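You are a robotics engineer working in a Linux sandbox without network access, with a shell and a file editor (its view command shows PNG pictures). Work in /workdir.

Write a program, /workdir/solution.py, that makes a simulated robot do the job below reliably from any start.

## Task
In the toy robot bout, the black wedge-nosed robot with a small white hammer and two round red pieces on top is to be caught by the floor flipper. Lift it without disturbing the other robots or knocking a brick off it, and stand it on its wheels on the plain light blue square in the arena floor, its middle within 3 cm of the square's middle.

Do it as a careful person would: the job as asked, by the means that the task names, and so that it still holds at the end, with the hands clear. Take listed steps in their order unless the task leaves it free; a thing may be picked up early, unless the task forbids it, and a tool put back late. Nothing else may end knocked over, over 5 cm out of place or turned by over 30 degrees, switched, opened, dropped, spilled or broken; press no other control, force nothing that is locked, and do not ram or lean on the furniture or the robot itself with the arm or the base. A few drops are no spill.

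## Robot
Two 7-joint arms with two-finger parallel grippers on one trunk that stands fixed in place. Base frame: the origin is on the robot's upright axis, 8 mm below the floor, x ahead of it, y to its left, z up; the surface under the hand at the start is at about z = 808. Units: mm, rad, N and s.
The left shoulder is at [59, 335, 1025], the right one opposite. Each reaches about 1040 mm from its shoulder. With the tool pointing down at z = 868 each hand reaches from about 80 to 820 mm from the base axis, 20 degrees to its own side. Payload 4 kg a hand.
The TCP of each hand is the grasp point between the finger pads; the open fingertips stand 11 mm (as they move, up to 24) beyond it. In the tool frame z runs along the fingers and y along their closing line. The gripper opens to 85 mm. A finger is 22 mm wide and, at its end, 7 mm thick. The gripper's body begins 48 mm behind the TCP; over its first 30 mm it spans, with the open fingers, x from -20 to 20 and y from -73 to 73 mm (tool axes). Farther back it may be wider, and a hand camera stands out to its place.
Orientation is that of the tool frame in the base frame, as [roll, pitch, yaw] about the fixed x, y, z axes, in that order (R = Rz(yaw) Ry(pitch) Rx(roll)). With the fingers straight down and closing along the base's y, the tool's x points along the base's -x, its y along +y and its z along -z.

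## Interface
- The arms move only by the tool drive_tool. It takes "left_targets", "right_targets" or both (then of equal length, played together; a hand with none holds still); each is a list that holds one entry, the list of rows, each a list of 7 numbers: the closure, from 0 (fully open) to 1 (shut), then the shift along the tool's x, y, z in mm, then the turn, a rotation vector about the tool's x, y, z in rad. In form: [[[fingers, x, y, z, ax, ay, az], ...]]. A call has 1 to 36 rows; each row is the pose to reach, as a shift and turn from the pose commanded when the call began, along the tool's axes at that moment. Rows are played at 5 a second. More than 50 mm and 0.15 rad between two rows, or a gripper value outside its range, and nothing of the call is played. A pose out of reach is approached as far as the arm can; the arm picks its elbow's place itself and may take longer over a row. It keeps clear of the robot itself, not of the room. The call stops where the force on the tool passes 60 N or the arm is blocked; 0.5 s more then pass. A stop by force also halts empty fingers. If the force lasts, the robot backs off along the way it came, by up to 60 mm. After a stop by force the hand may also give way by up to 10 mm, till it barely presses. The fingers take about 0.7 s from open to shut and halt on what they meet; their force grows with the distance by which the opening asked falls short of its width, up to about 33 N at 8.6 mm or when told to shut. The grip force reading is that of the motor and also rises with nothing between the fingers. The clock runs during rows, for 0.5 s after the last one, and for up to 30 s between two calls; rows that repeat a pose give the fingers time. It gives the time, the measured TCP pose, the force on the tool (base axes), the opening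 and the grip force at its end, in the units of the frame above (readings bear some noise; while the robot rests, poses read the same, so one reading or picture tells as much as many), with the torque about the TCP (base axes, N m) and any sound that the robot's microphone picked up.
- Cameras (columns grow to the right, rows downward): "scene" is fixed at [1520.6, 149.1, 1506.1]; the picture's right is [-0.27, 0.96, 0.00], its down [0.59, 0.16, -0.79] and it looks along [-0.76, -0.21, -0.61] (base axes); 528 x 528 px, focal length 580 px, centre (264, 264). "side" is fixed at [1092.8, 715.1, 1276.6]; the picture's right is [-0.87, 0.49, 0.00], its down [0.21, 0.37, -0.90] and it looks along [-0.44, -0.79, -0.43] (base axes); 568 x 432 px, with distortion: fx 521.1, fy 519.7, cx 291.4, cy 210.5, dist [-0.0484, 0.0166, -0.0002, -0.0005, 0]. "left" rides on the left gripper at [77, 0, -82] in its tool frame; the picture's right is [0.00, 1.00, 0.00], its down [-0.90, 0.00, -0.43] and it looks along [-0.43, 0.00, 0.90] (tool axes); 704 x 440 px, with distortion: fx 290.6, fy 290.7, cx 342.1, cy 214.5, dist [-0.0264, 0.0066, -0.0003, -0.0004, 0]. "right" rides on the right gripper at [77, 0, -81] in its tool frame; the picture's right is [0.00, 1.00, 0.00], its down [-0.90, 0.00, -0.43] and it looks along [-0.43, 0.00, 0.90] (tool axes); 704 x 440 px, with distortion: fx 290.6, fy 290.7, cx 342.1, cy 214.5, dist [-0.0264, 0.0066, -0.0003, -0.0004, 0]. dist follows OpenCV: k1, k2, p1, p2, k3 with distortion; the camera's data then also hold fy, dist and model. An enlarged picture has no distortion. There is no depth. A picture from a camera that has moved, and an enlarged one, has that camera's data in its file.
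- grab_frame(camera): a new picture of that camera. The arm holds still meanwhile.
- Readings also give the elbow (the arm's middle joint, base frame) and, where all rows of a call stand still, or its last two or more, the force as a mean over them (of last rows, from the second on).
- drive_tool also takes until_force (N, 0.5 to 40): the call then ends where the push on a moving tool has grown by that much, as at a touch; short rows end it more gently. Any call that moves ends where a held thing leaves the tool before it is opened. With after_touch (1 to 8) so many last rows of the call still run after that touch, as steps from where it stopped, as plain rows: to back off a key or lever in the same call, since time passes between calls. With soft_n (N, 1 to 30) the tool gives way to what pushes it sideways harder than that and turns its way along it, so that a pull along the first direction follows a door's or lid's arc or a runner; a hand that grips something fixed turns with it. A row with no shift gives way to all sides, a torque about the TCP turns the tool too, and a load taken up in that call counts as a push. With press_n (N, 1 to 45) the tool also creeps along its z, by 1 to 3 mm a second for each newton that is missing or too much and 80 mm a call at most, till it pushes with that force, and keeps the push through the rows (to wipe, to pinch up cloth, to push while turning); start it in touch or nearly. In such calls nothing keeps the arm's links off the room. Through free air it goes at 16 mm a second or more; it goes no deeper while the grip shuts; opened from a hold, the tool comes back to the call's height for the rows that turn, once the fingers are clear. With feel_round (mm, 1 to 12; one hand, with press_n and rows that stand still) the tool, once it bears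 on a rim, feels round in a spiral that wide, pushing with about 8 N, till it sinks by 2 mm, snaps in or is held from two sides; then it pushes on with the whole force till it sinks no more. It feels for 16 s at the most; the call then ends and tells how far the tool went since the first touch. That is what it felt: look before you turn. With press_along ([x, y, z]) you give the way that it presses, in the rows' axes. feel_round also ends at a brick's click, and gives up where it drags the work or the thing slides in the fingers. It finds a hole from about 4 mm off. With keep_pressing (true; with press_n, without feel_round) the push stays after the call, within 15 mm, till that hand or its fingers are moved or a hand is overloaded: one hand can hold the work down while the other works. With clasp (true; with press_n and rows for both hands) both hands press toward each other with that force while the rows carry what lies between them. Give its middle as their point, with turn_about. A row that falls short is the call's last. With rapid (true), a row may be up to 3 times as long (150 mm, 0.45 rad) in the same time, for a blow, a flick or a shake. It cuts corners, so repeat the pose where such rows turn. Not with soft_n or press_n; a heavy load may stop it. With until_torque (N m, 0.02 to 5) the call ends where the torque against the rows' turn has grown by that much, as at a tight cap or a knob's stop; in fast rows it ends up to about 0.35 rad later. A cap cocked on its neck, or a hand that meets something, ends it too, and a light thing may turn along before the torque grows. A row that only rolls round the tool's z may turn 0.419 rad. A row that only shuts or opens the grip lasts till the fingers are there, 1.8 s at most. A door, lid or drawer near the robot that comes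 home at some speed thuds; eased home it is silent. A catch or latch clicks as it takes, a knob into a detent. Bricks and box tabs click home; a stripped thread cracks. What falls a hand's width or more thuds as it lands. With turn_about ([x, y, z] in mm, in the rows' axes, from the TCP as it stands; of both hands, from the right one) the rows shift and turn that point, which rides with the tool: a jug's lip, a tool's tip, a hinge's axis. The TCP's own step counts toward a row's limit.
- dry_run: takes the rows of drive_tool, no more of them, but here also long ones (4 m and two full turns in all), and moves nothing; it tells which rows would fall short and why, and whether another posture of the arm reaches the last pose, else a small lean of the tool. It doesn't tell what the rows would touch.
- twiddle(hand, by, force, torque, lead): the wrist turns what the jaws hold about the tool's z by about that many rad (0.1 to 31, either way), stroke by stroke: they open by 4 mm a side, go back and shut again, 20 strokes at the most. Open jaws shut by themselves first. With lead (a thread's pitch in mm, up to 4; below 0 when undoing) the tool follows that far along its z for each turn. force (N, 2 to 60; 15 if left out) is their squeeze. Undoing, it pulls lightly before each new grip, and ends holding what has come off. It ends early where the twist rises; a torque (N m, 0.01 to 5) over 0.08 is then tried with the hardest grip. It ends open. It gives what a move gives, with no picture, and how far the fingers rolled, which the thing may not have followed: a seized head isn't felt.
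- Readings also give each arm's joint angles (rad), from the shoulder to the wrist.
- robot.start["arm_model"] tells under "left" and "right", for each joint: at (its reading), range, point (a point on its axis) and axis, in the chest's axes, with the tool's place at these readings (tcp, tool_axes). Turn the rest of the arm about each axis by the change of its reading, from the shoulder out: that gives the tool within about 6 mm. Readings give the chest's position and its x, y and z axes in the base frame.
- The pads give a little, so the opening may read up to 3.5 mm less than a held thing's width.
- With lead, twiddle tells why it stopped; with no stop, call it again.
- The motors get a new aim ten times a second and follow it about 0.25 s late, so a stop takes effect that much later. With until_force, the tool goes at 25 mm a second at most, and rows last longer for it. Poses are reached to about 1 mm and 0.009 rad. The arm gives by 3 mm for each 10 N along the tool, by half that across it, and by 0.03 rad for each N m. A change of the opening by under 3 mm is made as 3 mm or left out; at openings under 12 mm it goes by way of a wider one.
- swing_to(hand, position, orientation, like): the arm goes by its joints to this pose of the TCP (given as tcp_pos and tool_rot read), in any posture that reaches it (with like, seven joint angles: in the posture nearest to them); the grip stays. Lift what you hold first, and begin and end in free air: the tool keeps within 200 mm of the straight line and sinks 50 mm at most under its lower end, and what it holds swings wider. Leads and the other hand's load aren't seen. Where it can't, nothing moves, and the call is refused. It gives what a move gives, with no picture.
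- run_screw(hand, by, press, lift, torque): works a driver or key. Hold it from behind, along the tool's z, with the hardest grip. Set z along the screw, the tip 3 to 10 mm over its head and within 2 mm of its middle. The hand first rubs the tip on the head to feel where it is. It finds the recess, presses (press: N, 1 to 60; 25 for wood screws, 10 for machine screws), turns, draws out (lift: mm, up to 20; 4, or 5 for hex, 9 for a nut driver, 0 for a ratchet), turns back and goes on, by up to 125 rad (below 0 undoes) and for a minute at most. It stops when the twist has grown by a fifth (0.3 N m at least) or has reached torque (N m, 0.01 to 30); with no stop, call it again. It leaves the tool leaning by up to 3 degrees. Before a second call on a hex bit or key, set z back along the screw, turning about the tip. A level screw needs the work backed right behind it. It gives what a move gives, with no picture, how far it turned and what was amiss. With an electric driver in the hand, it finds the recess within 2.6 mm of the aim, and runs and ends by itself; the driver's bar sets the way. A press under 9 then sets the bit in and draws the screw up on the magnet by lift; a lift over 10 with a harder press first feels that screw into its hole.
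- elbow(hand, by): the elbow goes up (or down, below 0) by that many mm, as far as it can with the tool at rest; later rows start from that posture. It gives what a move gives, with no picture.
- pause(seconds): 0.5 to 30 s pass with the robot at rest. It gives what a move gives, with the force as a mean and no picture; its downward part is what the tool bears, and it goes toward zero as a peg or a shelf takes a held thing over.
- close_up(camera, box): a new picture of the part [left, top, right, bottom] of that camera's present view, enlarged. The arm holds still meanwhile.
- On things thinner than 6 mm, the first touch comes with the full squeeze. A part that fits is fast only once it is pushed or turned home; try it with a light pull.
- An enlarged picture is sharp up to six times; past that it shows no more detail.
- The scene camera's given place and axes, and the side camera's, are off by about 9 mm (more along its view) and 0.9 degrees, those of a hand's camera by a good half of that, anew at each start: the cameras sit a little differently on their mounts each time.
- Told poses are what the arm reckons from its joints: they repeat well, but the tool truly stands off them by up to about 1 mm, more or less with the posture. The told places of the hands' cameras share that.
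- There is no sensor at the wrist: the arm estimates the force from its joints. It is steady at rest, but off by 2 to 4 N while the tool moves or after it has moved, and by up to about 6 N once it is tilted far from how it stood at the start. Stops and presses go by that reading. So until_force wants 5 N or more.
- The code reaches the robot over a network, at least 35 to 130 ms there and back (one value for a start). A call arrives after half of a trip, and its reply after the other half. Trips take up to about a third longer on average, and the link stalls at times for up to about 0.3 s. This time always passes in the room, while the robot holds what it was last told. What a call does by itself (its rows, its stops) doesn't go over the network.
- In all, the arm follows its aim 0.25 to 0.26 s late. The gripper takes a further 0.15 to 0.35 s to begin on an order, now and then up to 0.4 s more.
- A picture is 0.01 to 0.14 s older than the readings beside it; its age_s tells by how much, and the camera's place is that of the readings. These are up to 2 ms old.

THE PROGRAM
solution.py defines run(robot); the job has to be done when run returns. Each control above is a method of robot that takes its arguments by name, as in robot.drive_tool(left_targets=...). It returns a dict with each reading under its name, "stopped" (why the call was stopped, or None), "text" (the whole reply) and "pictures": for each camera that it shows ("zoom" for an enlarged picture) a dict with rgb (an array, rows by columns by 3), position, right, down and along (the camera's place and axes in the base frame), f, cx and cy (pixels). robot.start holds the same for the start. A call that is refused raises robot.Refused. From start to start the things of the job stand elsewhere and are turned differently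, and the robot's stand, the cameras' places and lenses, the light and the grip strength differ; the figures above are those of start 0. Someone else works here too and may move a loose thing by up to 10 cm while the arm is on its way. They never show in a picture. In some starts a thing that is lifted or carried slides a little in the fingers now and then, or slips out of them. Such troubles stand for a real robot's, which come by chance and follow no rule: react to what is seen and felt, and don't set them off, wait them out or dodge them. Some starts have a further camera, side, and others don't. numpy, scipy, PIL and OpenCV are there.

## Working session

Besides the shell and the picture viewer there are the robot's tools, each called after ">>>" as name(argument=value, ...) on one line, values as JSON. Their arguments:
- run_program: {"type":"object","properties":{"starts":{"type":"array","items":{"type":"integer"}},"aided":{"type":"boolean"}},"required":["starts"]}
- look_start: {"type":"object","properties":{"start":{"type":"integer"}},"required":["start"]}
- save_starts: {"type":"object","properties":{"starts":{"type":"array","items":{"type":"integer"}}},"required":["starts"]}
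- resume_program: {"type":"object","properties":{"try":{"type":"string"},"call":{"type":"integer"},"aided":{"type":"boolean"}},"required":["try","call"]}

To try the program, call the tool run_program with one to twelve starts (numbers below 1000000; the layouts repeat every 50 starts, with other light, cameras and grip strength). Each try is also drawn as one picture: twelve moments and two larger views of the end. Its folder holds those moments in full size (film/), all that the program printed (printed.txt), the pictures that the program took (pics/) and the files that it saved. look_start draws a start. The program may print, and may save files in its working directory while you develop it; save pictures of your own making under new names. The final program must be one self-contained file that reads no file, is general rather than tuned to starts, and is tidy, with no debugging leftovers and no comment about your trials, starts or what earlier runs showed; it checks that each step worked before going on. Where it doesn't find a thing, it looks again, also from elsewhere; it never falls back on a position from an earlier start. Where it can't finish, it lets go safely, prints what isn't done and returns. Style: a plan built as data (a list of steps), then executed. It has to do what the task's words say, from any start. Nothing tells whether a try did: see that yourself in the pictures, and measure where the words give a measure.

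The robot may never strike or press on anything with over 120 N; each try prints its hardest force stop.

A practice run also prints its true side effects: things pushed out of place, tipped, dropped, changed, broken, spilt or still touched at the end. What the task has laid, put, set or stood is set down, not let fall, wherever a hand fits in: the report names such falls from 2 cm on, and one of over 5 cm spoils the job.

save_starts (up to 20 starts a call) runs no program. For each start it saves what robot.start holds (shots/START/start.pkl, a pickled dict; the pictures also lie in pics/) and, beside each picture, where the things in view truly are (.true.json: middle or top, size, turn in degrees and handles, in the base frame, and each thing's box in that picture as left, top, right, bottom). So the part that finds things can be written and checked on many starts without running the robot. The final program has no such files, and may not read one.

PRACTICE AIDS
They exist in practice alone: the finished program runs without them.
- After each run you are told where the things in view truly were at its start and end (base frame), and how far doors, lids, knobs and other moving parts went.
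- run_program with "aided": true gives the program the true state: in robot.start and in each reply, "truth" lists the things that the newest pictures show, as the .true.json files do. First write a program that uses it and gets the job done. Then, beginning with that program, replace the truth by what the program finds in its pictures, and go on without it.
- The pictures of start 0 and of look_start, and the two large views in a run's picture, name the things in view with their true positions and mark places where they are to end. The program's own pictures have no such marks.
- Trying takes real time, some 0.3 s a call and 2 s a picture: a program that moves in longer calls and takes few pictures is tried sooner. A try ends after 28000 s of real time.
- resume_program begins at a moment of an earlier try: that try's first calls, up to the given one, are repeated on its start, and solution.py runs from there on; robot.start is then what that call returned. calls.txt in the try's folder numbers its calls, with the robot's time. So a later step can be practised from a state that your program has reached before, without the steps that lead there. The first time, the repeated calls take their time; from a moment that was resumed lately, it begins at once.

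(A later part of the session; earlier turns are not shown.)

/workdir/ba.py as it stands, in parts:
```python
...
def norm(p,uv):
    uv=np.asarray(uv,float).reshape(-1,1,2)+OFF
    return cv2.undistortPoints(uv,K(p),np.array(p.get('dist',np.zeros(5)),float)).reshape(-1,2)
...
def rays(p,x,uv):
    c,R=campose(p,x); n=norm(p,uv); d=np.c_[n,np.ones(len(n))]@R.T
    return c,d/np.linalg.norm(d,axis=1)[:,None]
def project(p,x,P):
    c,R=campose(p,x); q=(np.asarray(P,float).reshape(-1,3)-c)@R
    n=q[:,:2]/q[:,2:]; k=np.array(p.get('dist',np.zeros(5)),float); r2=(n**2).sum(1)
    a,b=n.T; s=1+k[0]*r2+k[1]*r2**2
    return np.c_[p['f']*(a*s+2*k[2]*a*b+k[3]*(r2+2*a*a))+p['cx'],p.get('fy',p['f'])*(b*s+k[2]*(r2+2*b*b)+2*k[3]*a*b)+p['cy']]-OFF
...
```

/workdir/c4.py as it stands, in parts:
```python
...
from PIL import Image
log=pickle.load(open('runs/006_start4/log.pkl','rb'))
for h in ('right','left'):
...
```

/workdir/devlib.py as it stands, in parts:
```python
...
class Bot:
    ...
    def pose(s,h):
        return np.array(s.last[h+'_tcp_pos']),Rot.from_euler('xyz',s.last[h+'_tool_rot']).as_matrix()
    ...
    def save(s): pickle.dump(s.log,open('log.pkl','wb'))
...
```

View /workdir/pics/a.png

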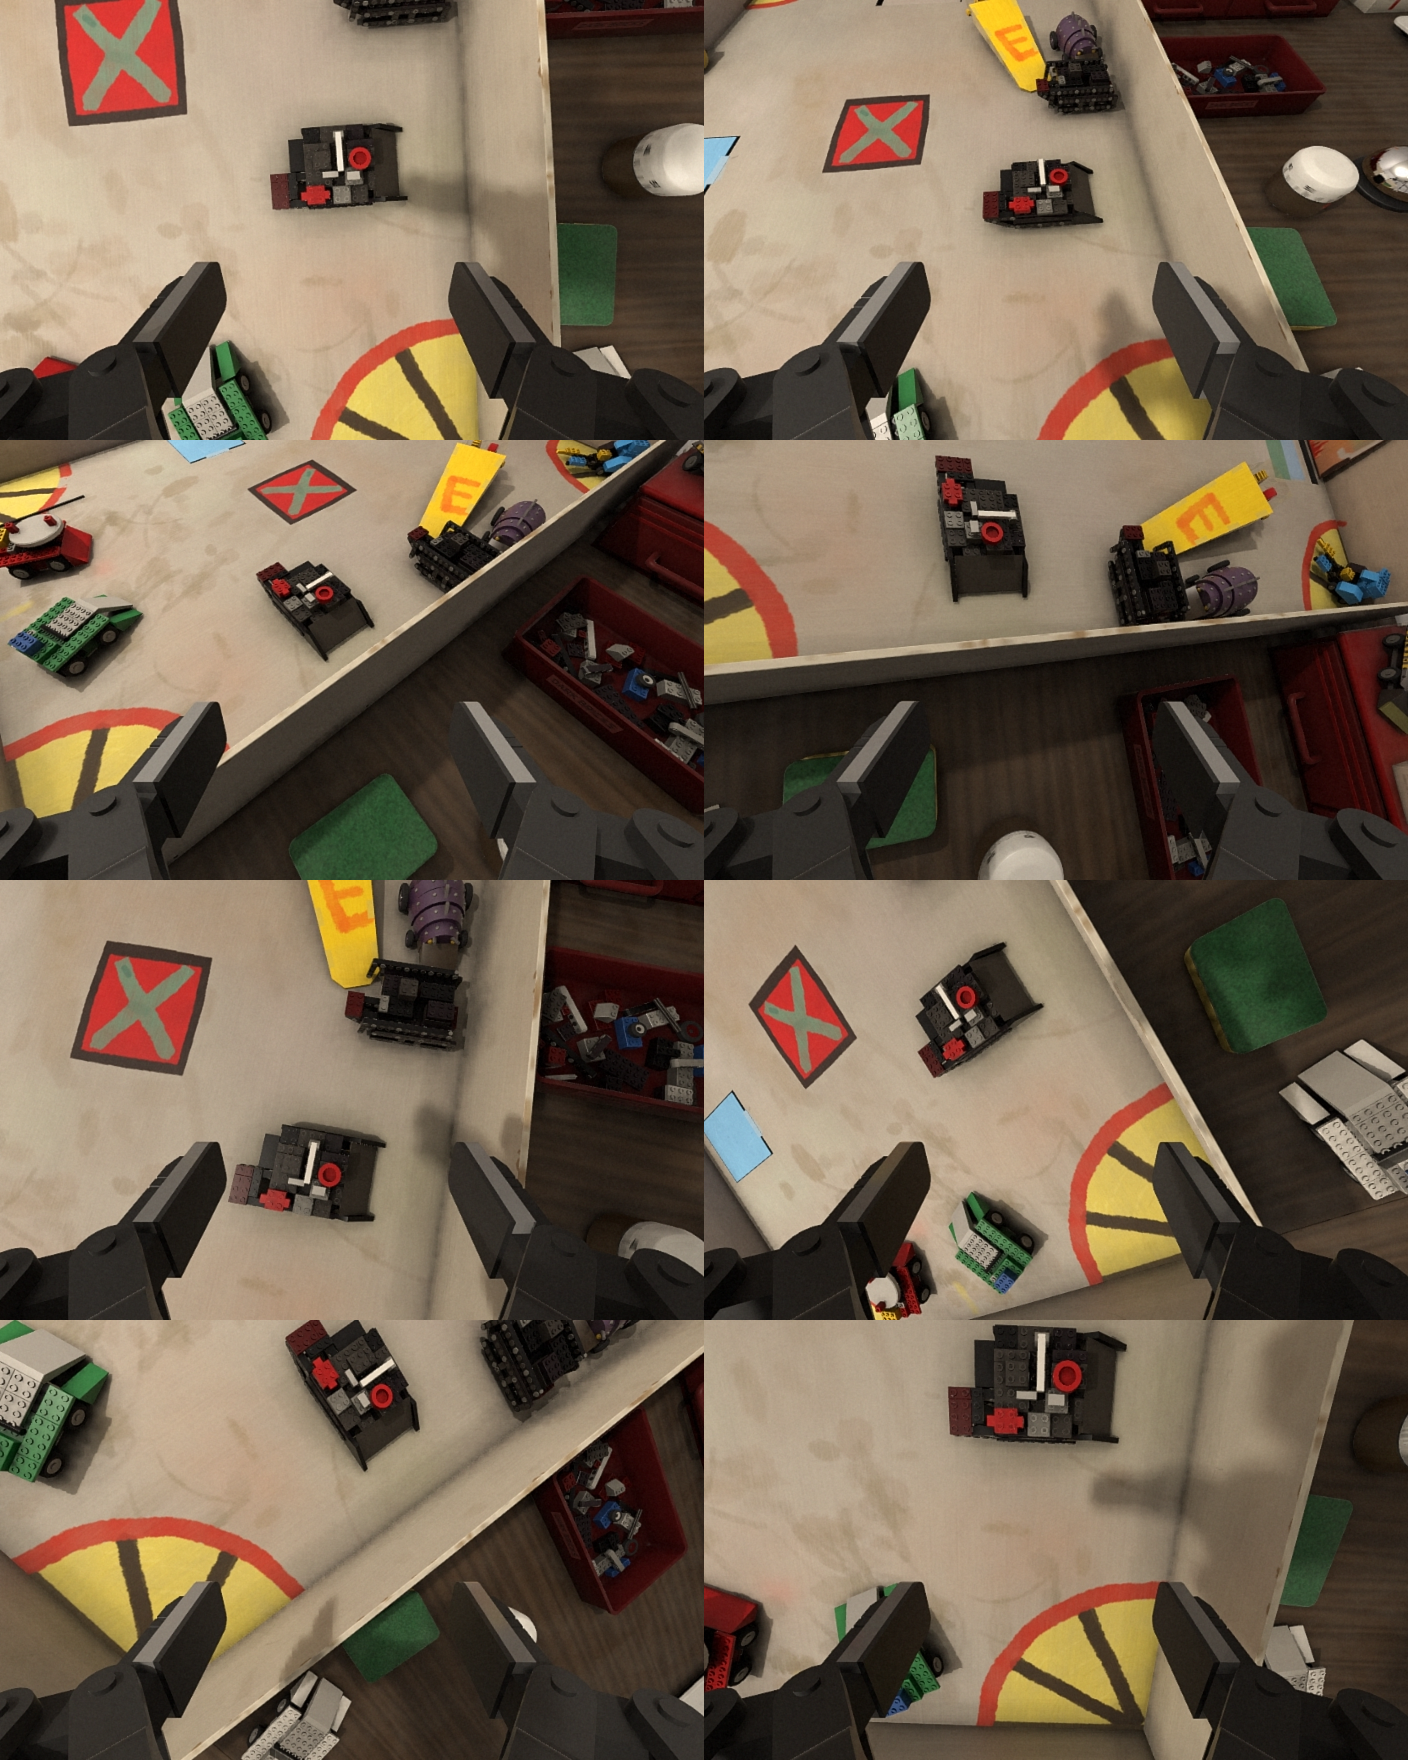

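View /workdir/pics/b.png

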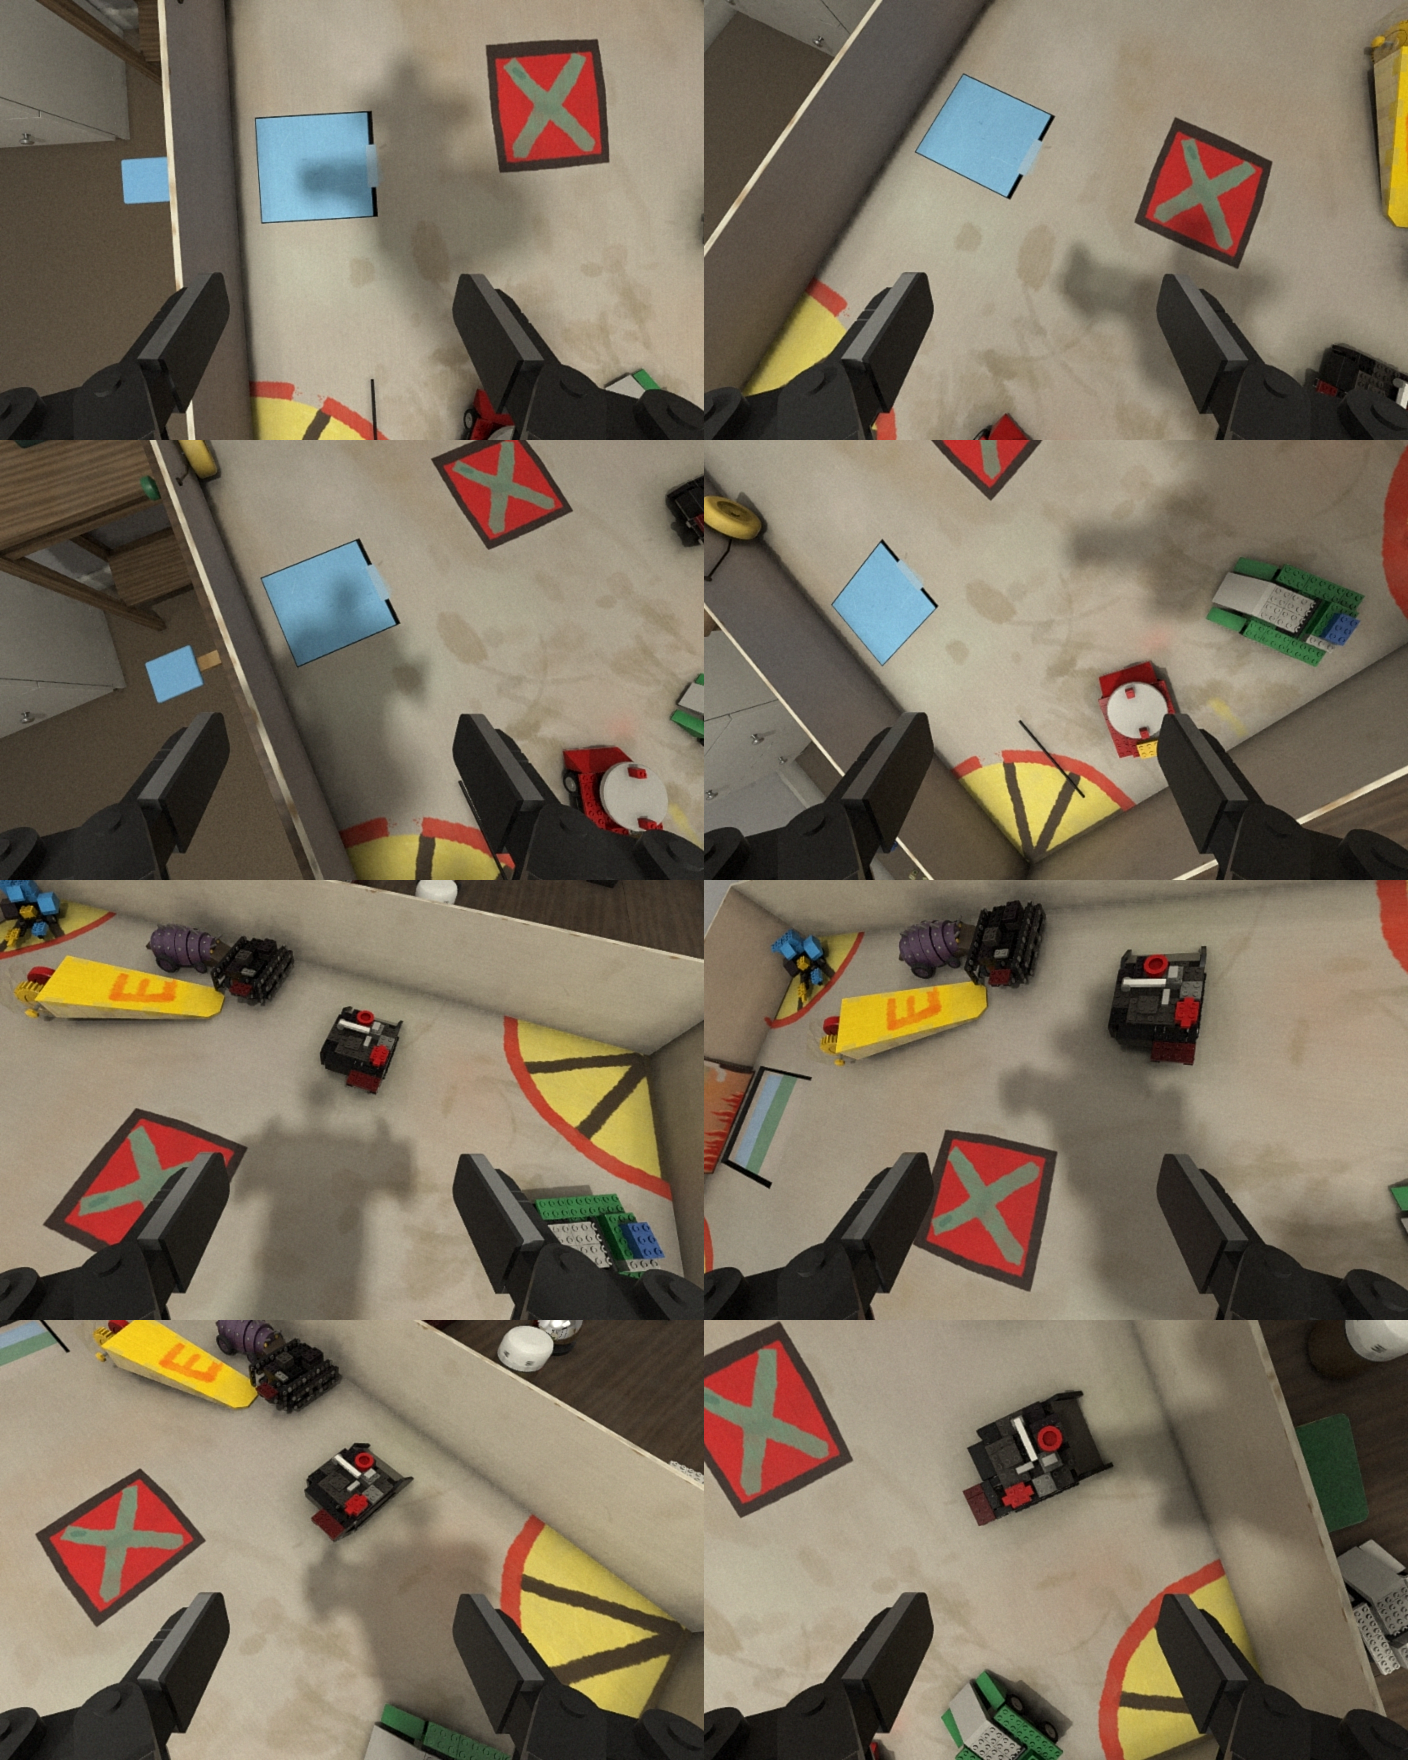

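View /workdir/pics/c.png

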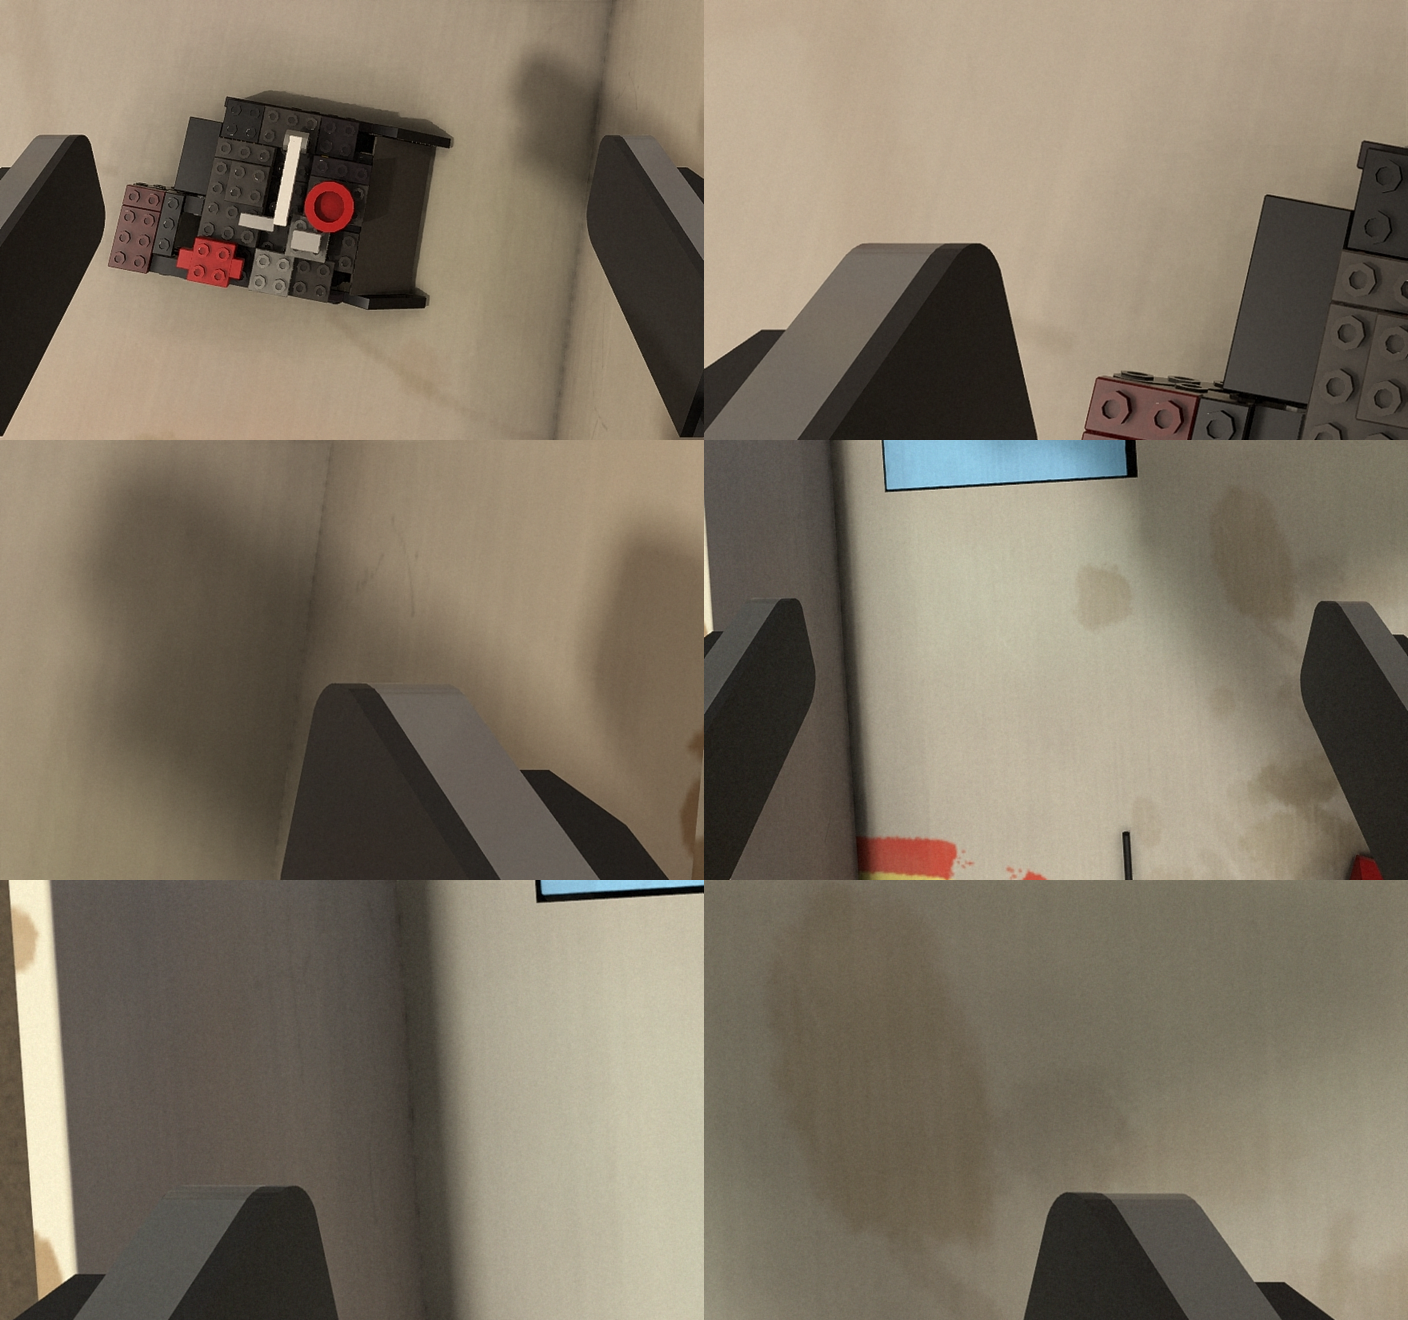

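```bash
cd /workdir; cat > fing.py <<'E'
from ba import *
from scipy.ndimage import map_coordinates
from PIL import Image
def finger_edges(r=4.0,tip=11.0,hw=11.0,y=42.55,th=7.0):
    A=[];B=[]
    for s in (-1,1):
        pts=[(hw-r+r*np.cos(a),s*y,tip-r+r*np.sin(a)) for a in np.linspace(0.65,np.pi/2,4)]
        pts+=[(x,s*y,tip) for x in np.linspace(hw-r,-hw+r,14)[1:-1]]
        pts+=[(-hw+r+r*np.cos(a),s*y,tip-r+r*np.sin(a)) for a in np.linspace(np.pi/2,np.pi,6)]
        pts+=[(-hw,s*y,z) for z in np.linspace(tip-r,-22,24)[1:]]
        top=[(pts[0][0],s*(y+t),pts[0][2]) for t in np.linspace(th-1,0,7)[:-1]]
        pts=np.array(top+pts)
        if s>0: pts=pts[::-1]
        A.append(pts[:-1]);B.append(pts[1:])
    return np.vstack(A),np.vstack(B)
def fit(p,tcp,R,x,free=6,**k):
    g=np.log(cv2.GaussianBlur(p['rgb'].astype(np.float32).mean(2),(0,0),0.7)+60)
    A,B=finger_edges(**k); A=A@R.T+tcp; B=B@R.T+tcp
    x=x.copy()
    for w in (12,5,3):
        a=project(p,x,A);b=project(p,x,B);m=project(p,x,(A+B)/2);t=b-a;t/=np.linalg.norm(t,axis=1)[:,None];n=np.c_[t[:,1],-t[:,0]]
        s=np.arange(-w,w+.01,.1);q=m[:,None]+s[None,:,None]*n[:,None]
        v=map_coordinates(g,[q[...,1],q[...,0]],order=3,mode='nearest');d=np.gradient(v,axis=1)
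        e=m+s[d.argmax(1)][:,None]*n
        H,W=g.shape; ok=(m[:,0]>5)&(m[:,0]<W-5)&(m[:,1]<H-5)
        f=lambda x:np.r_[((project(p,x,(A+B)/2)-e)*n).sum(1)[ok],x[:3]/30,x[3:]/0.02]
        r=least_squares(f,x,loss='cauchy',f_scale=.5,x_scale=[1,1,1,.01,.01,.01]);x=r.x
    return x,np.median(abs(r.fun)),r.cost
if __name__=='__main__':
  for run in ('006_start4','005_start16'):
    log=pickle.load(open(f'runs/{run}/log.pkl','rb'))
    for i,l in enumerate(log):
        if l[0] not in ('','fingers') or (l[0]=='' and 'zoom' in l[3]['pictures']): continue
        h=l[1];p=list(l[3]['pictures'].values())[0]
        x0=np.load(f'x4{h}.npy' if run[2]=='6' else 'x16.npy')
        R=Rot.from_euler('xyz',l[2][h+'_tool_rot']).as_matrix()
        x,e,c=fit(p,np.array(l[2][h+'_tcp_pos']),R,x0)
        print(i,h,l[0],np.round(x[:3],2),np.round(np.degrees(x[3:]),2),round(e,2),l[2][h+'_gripper_width'],'BA',np.round(x0[:3],1),np.round(np.degrees(x0[3:]),2))
        if l[0]=='fingers':
            print([ (r,round(fit(p,np.array(l[2][h+'_tcp_pos']),R,x0,r=r)[2],2)) for r in (2,3,3.5,4,4.5,5,6)])
E
python3 fing.py
```

```text
0 right  [3.28 6.54 8.48] [ 0.24 -0.03 -0.16] 0.2 85.3 BA [3.5 6.5 8.4] [ 0.05 -0.17 -0.03]
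2 right fingers [3.5  6.25 8.31] [ 0.06 -0.12 -0.12] 0.12 85.3 BA [3.5 6.5 8.4] [ 0.05 -0.17 -0.03]
[(2, np.float64(10.86)), (3, np.float64(8.49)), (3.5, np.float64(9.54)), (4, np.float64(7.87)), (4.5, np.float64(4.95)), (5, np.float64(2.15)), (6, np.float64(6.87))]
5 right  [3.37 6.3  8.39] [ 0.07 -0.16 -0.12] 0.17 85.3 BA [3.5 6.5 8.4] [ 0.05 -0.17 -0.03]
7 right  [2.85 5.82 9.25] [ 0.07 -0.1  -0.55] 0.25 85.3 BA [3.5 6.5 8.4] [ 0.05 -0.17 -0.03]
9 right  [5.99 3.55 4.99] [-0.67 -0.62 -0.04] 0.5 85.3 BA [3.5 6.5 8.4] [ 0.05 -0.17 -0.03]
11 right  [2.94 6.71 8.17] [ 0.29  0.02 -0.08] 0.19 85.3 BA [3.5 6.5 8.4] [ 0.05 -0.17 -0.03]
13 right fingers [3.34 6.14 8.05] [-0.04 -0.09 -0.  ] 0.11 85.3 BA [3.5 6.5 8.4] [ 0.05 -0.17 -0.03]
[(2, np.float64(10.37)), (3, np.float64(9.09)), (3.5, np.float64(9.02)), (4, np.float64(7.89)), (4.5, np.float64(4.69)), (5, np.float64(1.77)), (6, np.float64(6.94))]
16 right  [2.73 6.03 8.72] [-0.11  0.07 -0.08] 0.2 85.3 BA [3.5 6.5 8.4] [ 0.05 -0.17 -0.03]
18 right  [2.32 7.69 7.56] [ 1.04  0.31 -0.39] 0.26 85.3 BA [3.5 6.5 8.4] [ 0.05 -0.17 -0.03]
20 right  [3.91 8.06 7.73] [ 1.14 -0.36  0.04] 0.26 85.3 BA [3.5 6.5 8.4] [ 0.05 -0.17 -0.03]
22 left  [-0.89  1.22  8.67] [ 0.1   0.2  -0.35] 0.21 85.3 BA [-0.7  0.9  7.6] [-0.32  0.17 -0.31]
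23 left fingers [-1.16  0.78  8.64] [-0.21  0.29 -0.38] 0.12 85.3 BA [-0.7  0.9  7.6] [-0.32  0.17 -0.31]
[(2, np.float64(10.88)), (3, np.float64(12.01)), (3.5, np.float64(8.9)), (4, np.float64(8.32)), (4.5, np.float64(5.38)), (5, np.float64(2.77)), (6, np.float64(7.12))]
26 left  [-1.08  1.52  8.58] [ 0.14  0.23 -0.26] 0.22 85.3 BA [-0.7  0.9  7.6] [-0.32  0.17 -0.31]
28 left  [ 1.67 -3.27  9.82] [-2.36 -1.24 -0.24] 0.2 85.3 BA [-0.7  0.9  7.6] [-0.32  0.17 -0.31]
29 left  [-0.76  1.28  8.86] [ 0.12 -0.11 -0.19] 0.19 85.3 BA [-0.7  0.9  7.6] [-0.32  0.17 -0.31]
30 left  [-1.67  1.4   8.61] [-0.07  0.13 -0.43] 0.18 85.3 BA [-0.7  0.9  7.6] [-0.32  0.17 -0.31]
32 left fingers [-1.54  1.06  8.41] [-0.25  0.1  -0.37] 0.12 85.3 BA [-0.7  0.9  7.6] [-0.32  0.17 -0.31]
[(2, np.float64(17.25)), (3, np.float64(8.93)), (3.5, np.float64(8.87)), (4, np.float64(7.38)), (4.5, np.float64(5.82)), (5, np.float64(3.03)), (6, np.float64(6.09))]
35 left  [-0.91  1.95  8.37] [ 0.41 -0.16 -0.21] 0.19 85.3 BA [-0.7  0.9  7.6] [-0.32  0.17 -0.31]
37 left  [-0.94  1.46  8.59] [ 0.18  0.06 -0.31] 0.22 85.3 BA [-0.7  0.9  7.6] [-0.32  0.17 -0.31]
39 left  [-1.1   1.18  8.63] [-0.03  0.01 -0.24] 0.2 85.3 BA [-0.7  0.9  7.6] [-0.32  0.17 -0.31]
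0 right  [-1.07  0.46 -4.11] [0.28 0.64 0.23] 0.23 85.1 BA [-0.7 -0.8 -2. ] [-0.38  0.26  0.66]
2 right  [-0.24  0.61 -1.16] [ 0.1  -0.02  0.67] 0.2 85.1 BA [-0.7 -0.8 -2. ] [-0.38  0.26  0.66]
4 right  [-0.85 -0.67 -2.08] [ 0.06  0.27 -0.26] 0.22 85.1 BA [-0.7 -0.8 -2. ] [-0.38  0.26  0.66]
6 right  [-0.8   1.54 -1.29] [0.47 0.22 0.43] 0.28 85.1 BA [-0.7 -0.8 -2. ] [-0.38  0.26  0.66]
8 right  [-0.53  0.48 -1.72] [0.41 0.27 0.48] 0.21 85.1 BA [-0.7 -0.8 -2. ] [-0.38  0.26  0.66]
10 right  [-1.71  1.82 -0.38] [-0.31  1.06  0.73] 0.24 85.1 BA [-0.7 -0.8 -2. ] [-0.38  0.26  0.66]
12 right  [-0.19  0.45 -0.93] [-0.24  0.46  0.87] 0.19 85.1 BA [-0.7 -0.8 -2. ] [-0.38  0.26  0.66]
14 right  [-0.85  1.14 -1.04] [0.27 0.23 0.41] 0.22 85.1 BA [-0.7 -0.8 -2. ] [-0.38  0.26  0.66]
```

```bash
cd /workdir; cat > toygeo.py <<'E'
from ba import *
import fing
from PIL import Image
log=pickle.load(open('runs/006_start4/log.pkl','rb'))
pic=lambda i:list(log[i][3]['pictures'].values())[0]
X={}
for h,ids in (('right',(2,13)),('left',(23,32))):
    X[h]=np.mean([fing.fit(pic(i),np.array(log[i][2][h+'_tcp_pos']),Rot.from_euler('xyz',log[i][2][h+'_tool_rot']).as_matrix(),np.load(f'x4{h}.npy'),r=5)[0] for i in ids],0)
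toy=[i for i,l in enumerate(log) if l[0]=='toy']
def W(P,pose=(862,-39,798,np.radians(-85))):
    return np.asarray(P,float)@Rot.from_euler('z',pose[3]).as_matrix().T+pose[:3]
def Wi(P,pose=(862,-39,798,np.radians(-85))):
    return (np.asarray(P,float)-pose[:3])@Rot.from_euler('z',pose[3]).as_matrix()
def bright(a): return (255*(a/255.)**0.55).astype(np.uint8)
if __name__=='__main__':
    print(X,toy)
    sel=[1,6,10,12,31,36,8,38]
    M=Image.new('RGB',(1408,1760))
    for k,i in enumerate(sel): M.paste(Image.fromarray(bright(pic(i)['rgb'])),((k%2)*704,(k//2)*440))
    M.save('pics/z.png')
    s=10
    u,v=np.meshgrid(np.arange(-70,70,1/s),np.arange(45,-45,-1/s))
    q=project(pic(1),X['right'],W(np.c_[u.ravel(),v.ravel(),np.full(u.size,32)])).reshape(*u.shape,2).astype(np.float32)
    o=bright(cv2.remap(pic(1)['rgb'],q[...,0],q[...,1],cv2.INTER_CUBIC))
    for a in range(-60,70,10):
        cv2.line(o,((a+70)*s,0),((a+70)*s,900),(0,255,0),1); cv2.putText(o,str(a),((a+70)*s+2,14),0,.5,(0,0,255))
    for a in range(-40,45,10):
        cv2.line(o,(0,(45-a)*s),(1400,(45-a)*s),(0,255,0),1); cv2.putText(o,str(a),(2,(45-a)*s-2),0,.5,(0,0,255))
    Image.fromarray(o).save('pics/o.png')
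E
python3 toygeo.py
```

```text
{'right': array([ 3.45013938e+00,  6.43953536e+00,  8.03294098e+00,  2.69593657e-03,
       -2.10879451e-03, -8.81107764e-04]), 'left': array([-1.33612284e+00,  1.16354825e+00,  8.36603696e+00, -1.31939307e-03,
        3.27810663e-03, -6.50734465e-03])} [1, 6, 8, 10, 12, 17, 19, 21, 27, 31, 36, 38, 40]
```

View /workdir/pics/z.png

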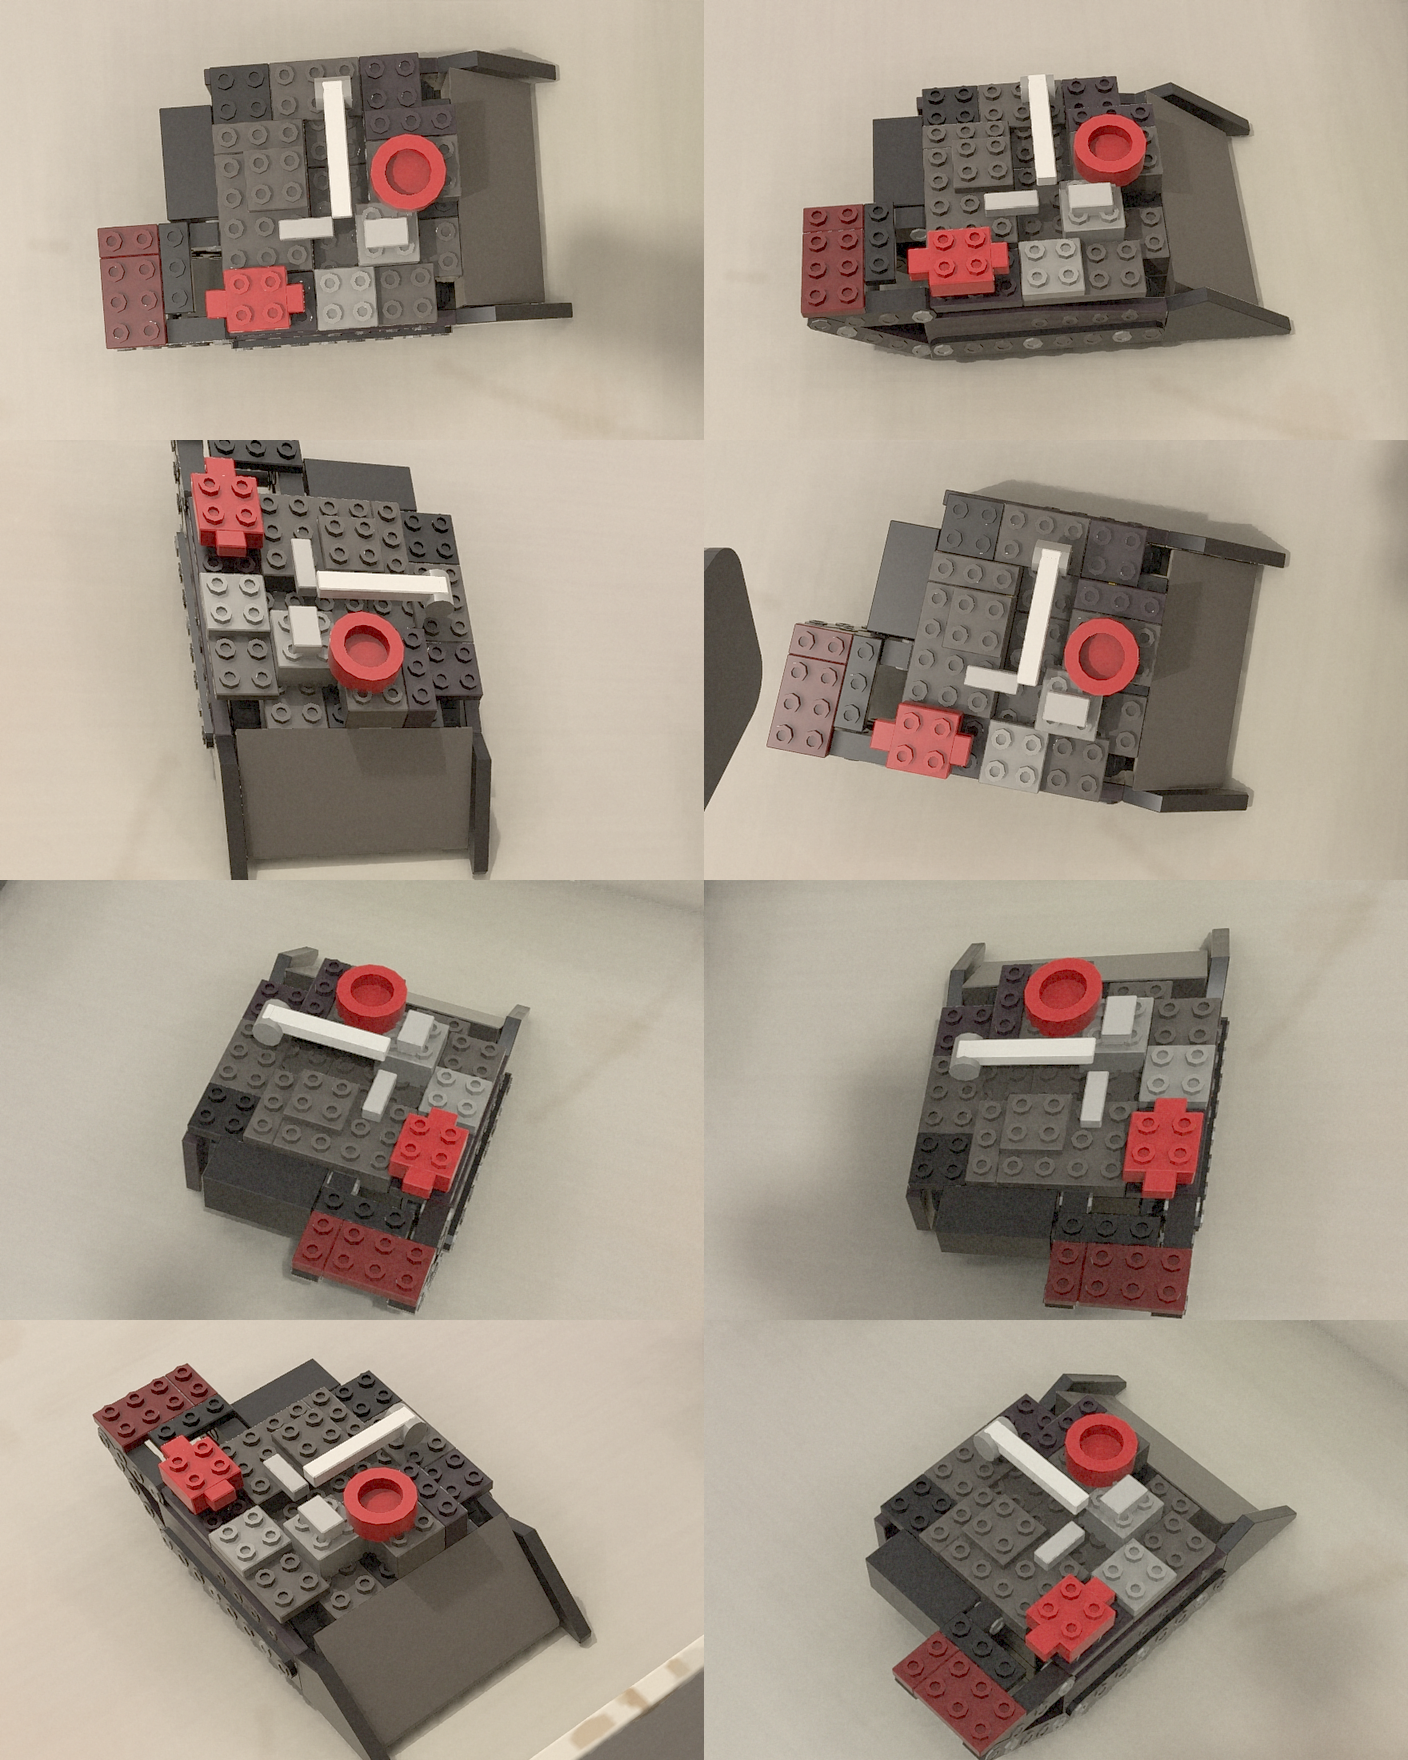

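View /workdir/pics/o.png

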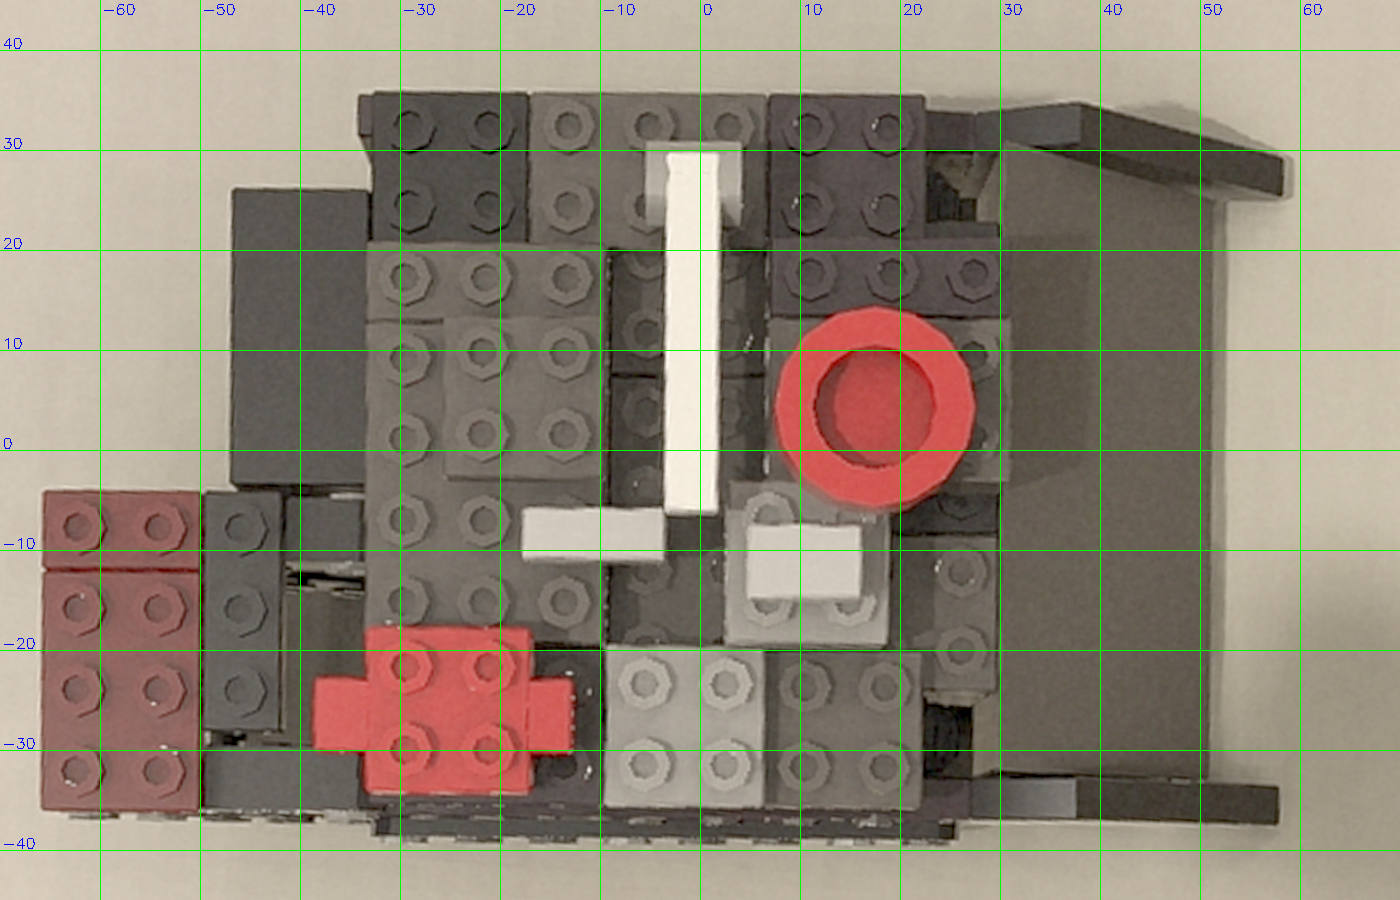

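```bash
cd /workdir; cat > tri1.py <<'E'
from toygeo import *
sel=[1,6,10,12,31,36,8,38]
def T(pts,sel=sel):
    A=np.zeros((3,3));b=np.zeros(3);L=[]
    for x,y in pts:
        i=sel[int(y//440)*2+int(x//704)]
        c,d=rays(pic(i),X[log[i][1]],[(x%704-.5,y%440-.5)]); d=d[0]; Q=np.eye(3)-np.outer(d,d); A+=Q; b+=Q@c; L.append((Q,c))
    P=np.linalg.solve(A,b); return P,[round(float(np.linalg.norm(Q@(P-c))),1) for Q,c in L]
PT={
'tail rear far':[(98,229),(805,208),(794,624),(187,1363),(294,1262),(1046,1297)],
'tail rear near':[(107,348),(802,315),(767,747),(94,1412),(421,1297),(1187,1304)],
'tail front far':[(158,226),(862,205),(852,633),(310,1210),(1053,1242)],
'block rear far top':[(160,109),(874,120),(891,521),(410,467),(313,1360),(203,1176),(936,1224),(866,1555)],
'block rear far low':[(205,1206),(940,1252),(870,1586)],
'block rear near top':[(167,219),(867,632)],
'deck rear far':[(210,67),(923,89),(951,494),(452,515),(368,1371),(189,1127),(913,1181),(881,1507)],
'deck front far':[(418,54),(1116,77),(1149,530),(481,695),(492,1482),(262,980),(941,1007),(1025,1395)],
'deck front near':[(436,322),(1144,292),(1101,797),(215,694),(280,1618),(505,1045),(1220,998),(1229,1543)],
'raised rear far':[(212,123),(923,125),(934,554),(244,1133),(966,1178),(921,1533)],
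'front brick far':[(453,102),(1150,103),(1164,594),(435,706),(466,1518),(328,958),(1004,965),(1089,1393)],
'front brick near':[(460,195),(1163,177),(1148,687),(348,710),(404,1567)],
'slope top far':[(452,70),(1172,565),(471,728),(502,1513)],
'slope top near':[(464,309),(1134,786),(238,729),(315,1635)],
'slope low far':[(530,80),(1228,134),(1235,566),(470,848),(558,1629)],
'slope low near':[(544,303),(1259,307),(1223,788),(245,858)],
'tip far outer':[(556,65),(1247,121),(1286,555),(488,866),(591,1634),(985,943),(1125,1378)],
'tip near outer':[(572,317),(1291,326),(1248,808),(1229,929),(530,1007),(1297,1512)],
'prong top far outer':[(477,51),(1170,83),(1207,538),(491,760),(528,1522)],
'prong top near outer':[(495,323),(1209,300),(1161,812),(222,778),(318,1690)],
'side far rear top':[(205,69),(918,97),(945,490),(183,1135),(906,1188),(874,1519)],
'side far rear low':[(187,1189),(912,1228)],
'side near low rear':[(233,348),(927,360)],
'side near low front':[(451,336),(1164,340),(204,745),(283,1680)],
'ring':[(408,172),(1110,143),(1102,655),(366,647),(380,1497),(371,990),(1063,989),(1101,1441)],
'hammer a':[(322,82),(1029,76),(1042,548),(447,578),(407,1407),(262,1018),(957,1058),(991,1429)],
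'hammer b':[(352,216),(1055,177),(1036,686),(318,590),(315,1478),(391,1041),(1094,1038),(1088,1494)],
'brick rear near':[(226,331),(927,284),(887,766),(193,474),(160,1453),(446,1177),(1196,1175)],
'brick front far':[(285,266),(991,227),(964,713),(261,531),(240,1473),(414,1108),(1134,1114)],
}
if __name__=='__main__':
    for k,v in PT.items():
        P,e=T(v); print(k,np.round(Wi(P),1),e)
    A=[0,5,7,9,11,16,18,20];B=[22,26,28,29,30,35,37,39]
    AR=(910,448,798,np.radians(4))
    for k,v in {'sq far left':[(255,118),(963,73),(261,577),(832,603)],'sq near left':[(262,223),(915,151),(297,667),(882,666)],'sq far right':[(371,111),(1055,117),(360,539),(882,540)],'sq near right':[(377,216),(1010,199),(400,624),(938,606)]}.items():
        P,e=T(v,B); print(k,np.round(Wi(P,AR),1),e)
    def line(pts,sel,axis):
        M=[];r=[]
        for x,y in pts:
            i=sel[int(y//440)*2+int(x//704)]
            c,d=rays(pic(i),X[log[i][1]],[(x%704-.5,y%440-.5)]); d=Wi(c+d[0],AR)-Wi(c,AR); c=Wi(c,AR)
            n=np.array([d[2],-d[axis]]);n/=np.linalg.norm(n);M.append(n);r.append(n@c[[axis,2]])
        s=np.linalg.lstsq(np.array(M),np.array(r),rcond=None)[0];return np.round(s,1),np.round(np.array(M)@s-r,1)
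    print('right wall outer top',line([(547,2),(561,340),(1141,2),(1278,350),(3,671),(700,613),(549,882),(1062,882),(1260,1220),(1352,1322),(677,441)],A,1))
    print('left wall inner top',line([(165,2),(184,280),(891,2),(706,262),(160,442),(321,870)],B,1))
    for nm,i,uv in [('right foot',0,(468,150)),('right foot',11,(440,1230-880)),('corner',20,(1145-704,1725-1320)),('left foot',22,(236,200)),('left corner',29,(1029-704,860-440))]:
        c,d=rays(pic(i),X[log[i][1]],[uv]);d=d[0];print(nm,np.round(Wi(c+d*(798-c[2])/d[2],AR)))
E
python3 tri1.py
```

```text
tail rear far [-64.9  -4.5  34.7] [0.0, 0.5, 0.3, 0.6, 0.2, 0.5]
tail rear near [-64.6 -36.1  35.4] [0.5, 1.4, 0.6, 0.3, 0.5, 0.6]
tail front far [-49.5  -4.   34.1] [0.9, 0.8, 0.3, 1.3, 0.4]
block rear far top [-46.5  26.2  31.6] [0.3, 0.9, 0.3, 0.8, 0.9, 0.7, 1.5, 0.9]
block rear far low [-47.3  26.9  18.2] [0.3, 0.3, 0.3]
block rear near top [-46.8  -3.2  32.3] [0.4, 0.4]
deck rear far [-32.7  36.   30.8] [0.5, 0.3, 0.7, 0.5, 0.8, 0.4, 0.7, 0.5]
deck front far [22.5 35.8 30.5] [0.3, 0.6, 0.6, 1.4, 0.8, 0.9, 1.2, 0.8]
deck front near [ 22.5 -35.7  30.9] [0.7, 1.1, 1.9, 1.0, 0.7, 1.4, 0.9, 2.8]
raised rear far [-32.7  20.4  34.6] [0.3, 0.6, 0.5, 0.5, 0.3, 0.0]
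front brick far [30.2 19.6 37.3] [0.9, 0.3, 0.9, 1.4, 2.1, 0.7, 0.5, 0.7]
front brick near [30.2 -3.7 34.4] [0.5, 0.3, 0.6, 1.5, 1.7]
slope top far [31.5 29.7 30.2] [1.0, 1.8, 0.4, 0.7]
slope top near [ 30.  -31.6  26.9] [1.1, 1.3, 0.4, 0.3]
slope low far [55.5 32.   2.8] [2.3, 2.5, 5.4, 0.5, 1.5]
slope low near [ 56.1 -31.8   6.6] [0.6, 1.3, 0.6, 1.6]
tip far outer [64.4 35.2  5.6] [1.3, 0.4, 1.5, 1.4, 0.8, 2.3, 1.0]
tip near outer [ 64.1 -36.2   5.2] [0.7, 0.1, 0.6, 0.3, 0.6, 0.1]
prong top far outer [38.6 35.9 26.2] [0.5, 0.7, 1.2, 0.9, 1.9]
prong top near outer [ 39.4 -37.   20.8] [0.6, 2.1, 0.3, 0.6, 1.8]
side far rear top [-34.4  37.2  27.5] [0.2, 1.3, 0.4, 0.9, 1.7, 1.3]
side far rear low [-31.2  40.4  -1.7] [0.7, 0.7]
side near low rear [-36.  -37.9   5.7] [0.5, 0.5]
side near low front [ 27.  -40.5  12.4] [1.0, 0.7, 0.7, 1.0]
ring [16.6  2.3 44. ] [0.2, 0.5, 0.6, 1.3, 0.9, 1.0, 0.5, 0.8]
hammer a [-3.  26.2 44.9] [0.4, 0.5, 0.6, 0.5, 0.2, 0.7, 0.6, 1.4]
hammer b [ 1.4 -7.5 44.7] [0.3, 0.6, 0.3, 1.4, 0.3, 0.3, 0.9, 1.0]
brick rear near [-32.9 -33.7  41. ] [0.4, 1.0, 1.0, 1.3, 1.8, 1.4, 0.5]
brick front far [-16.2 -19.   40.7] [0.5, 0.3, 1.6, 1.5, 1.0, 1.5, 1.0]
sq far left [59.7 61.5 -0.5] [1.1, 2.2, 1.0, 2.4]
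sq near left [-55.8  62.5   0.1] [0.2, 1.0, 0.1, 0.7]
sq far right [ 57.2 -65.2   0.7] [1.2, 0.7, 1.0, 0.3]
sq near right [-56.8 -64.2  -0.7] [0.5, 0.7, 0.8, 0.6]
right wall outer top (array([-609.3,  155.5]), array([  16.8,   19. ,   19.5,   29.4,   55.8, -108.7,   15.4,   -1.8,
         -2.9,   23.2,  -27.8]))
left wall inner top (array([ 88.8, 112.1]), array([ 1.4,  1.4, -2.4,  1. , -2.5,  1.1]))
right foot [ -70. -614.    0.]
right foot [-115. -612.    0.]
corner [-411. -610.    0.]
left foot [-30.  88.   0.]
left corner [-403.   86.    0.]
```

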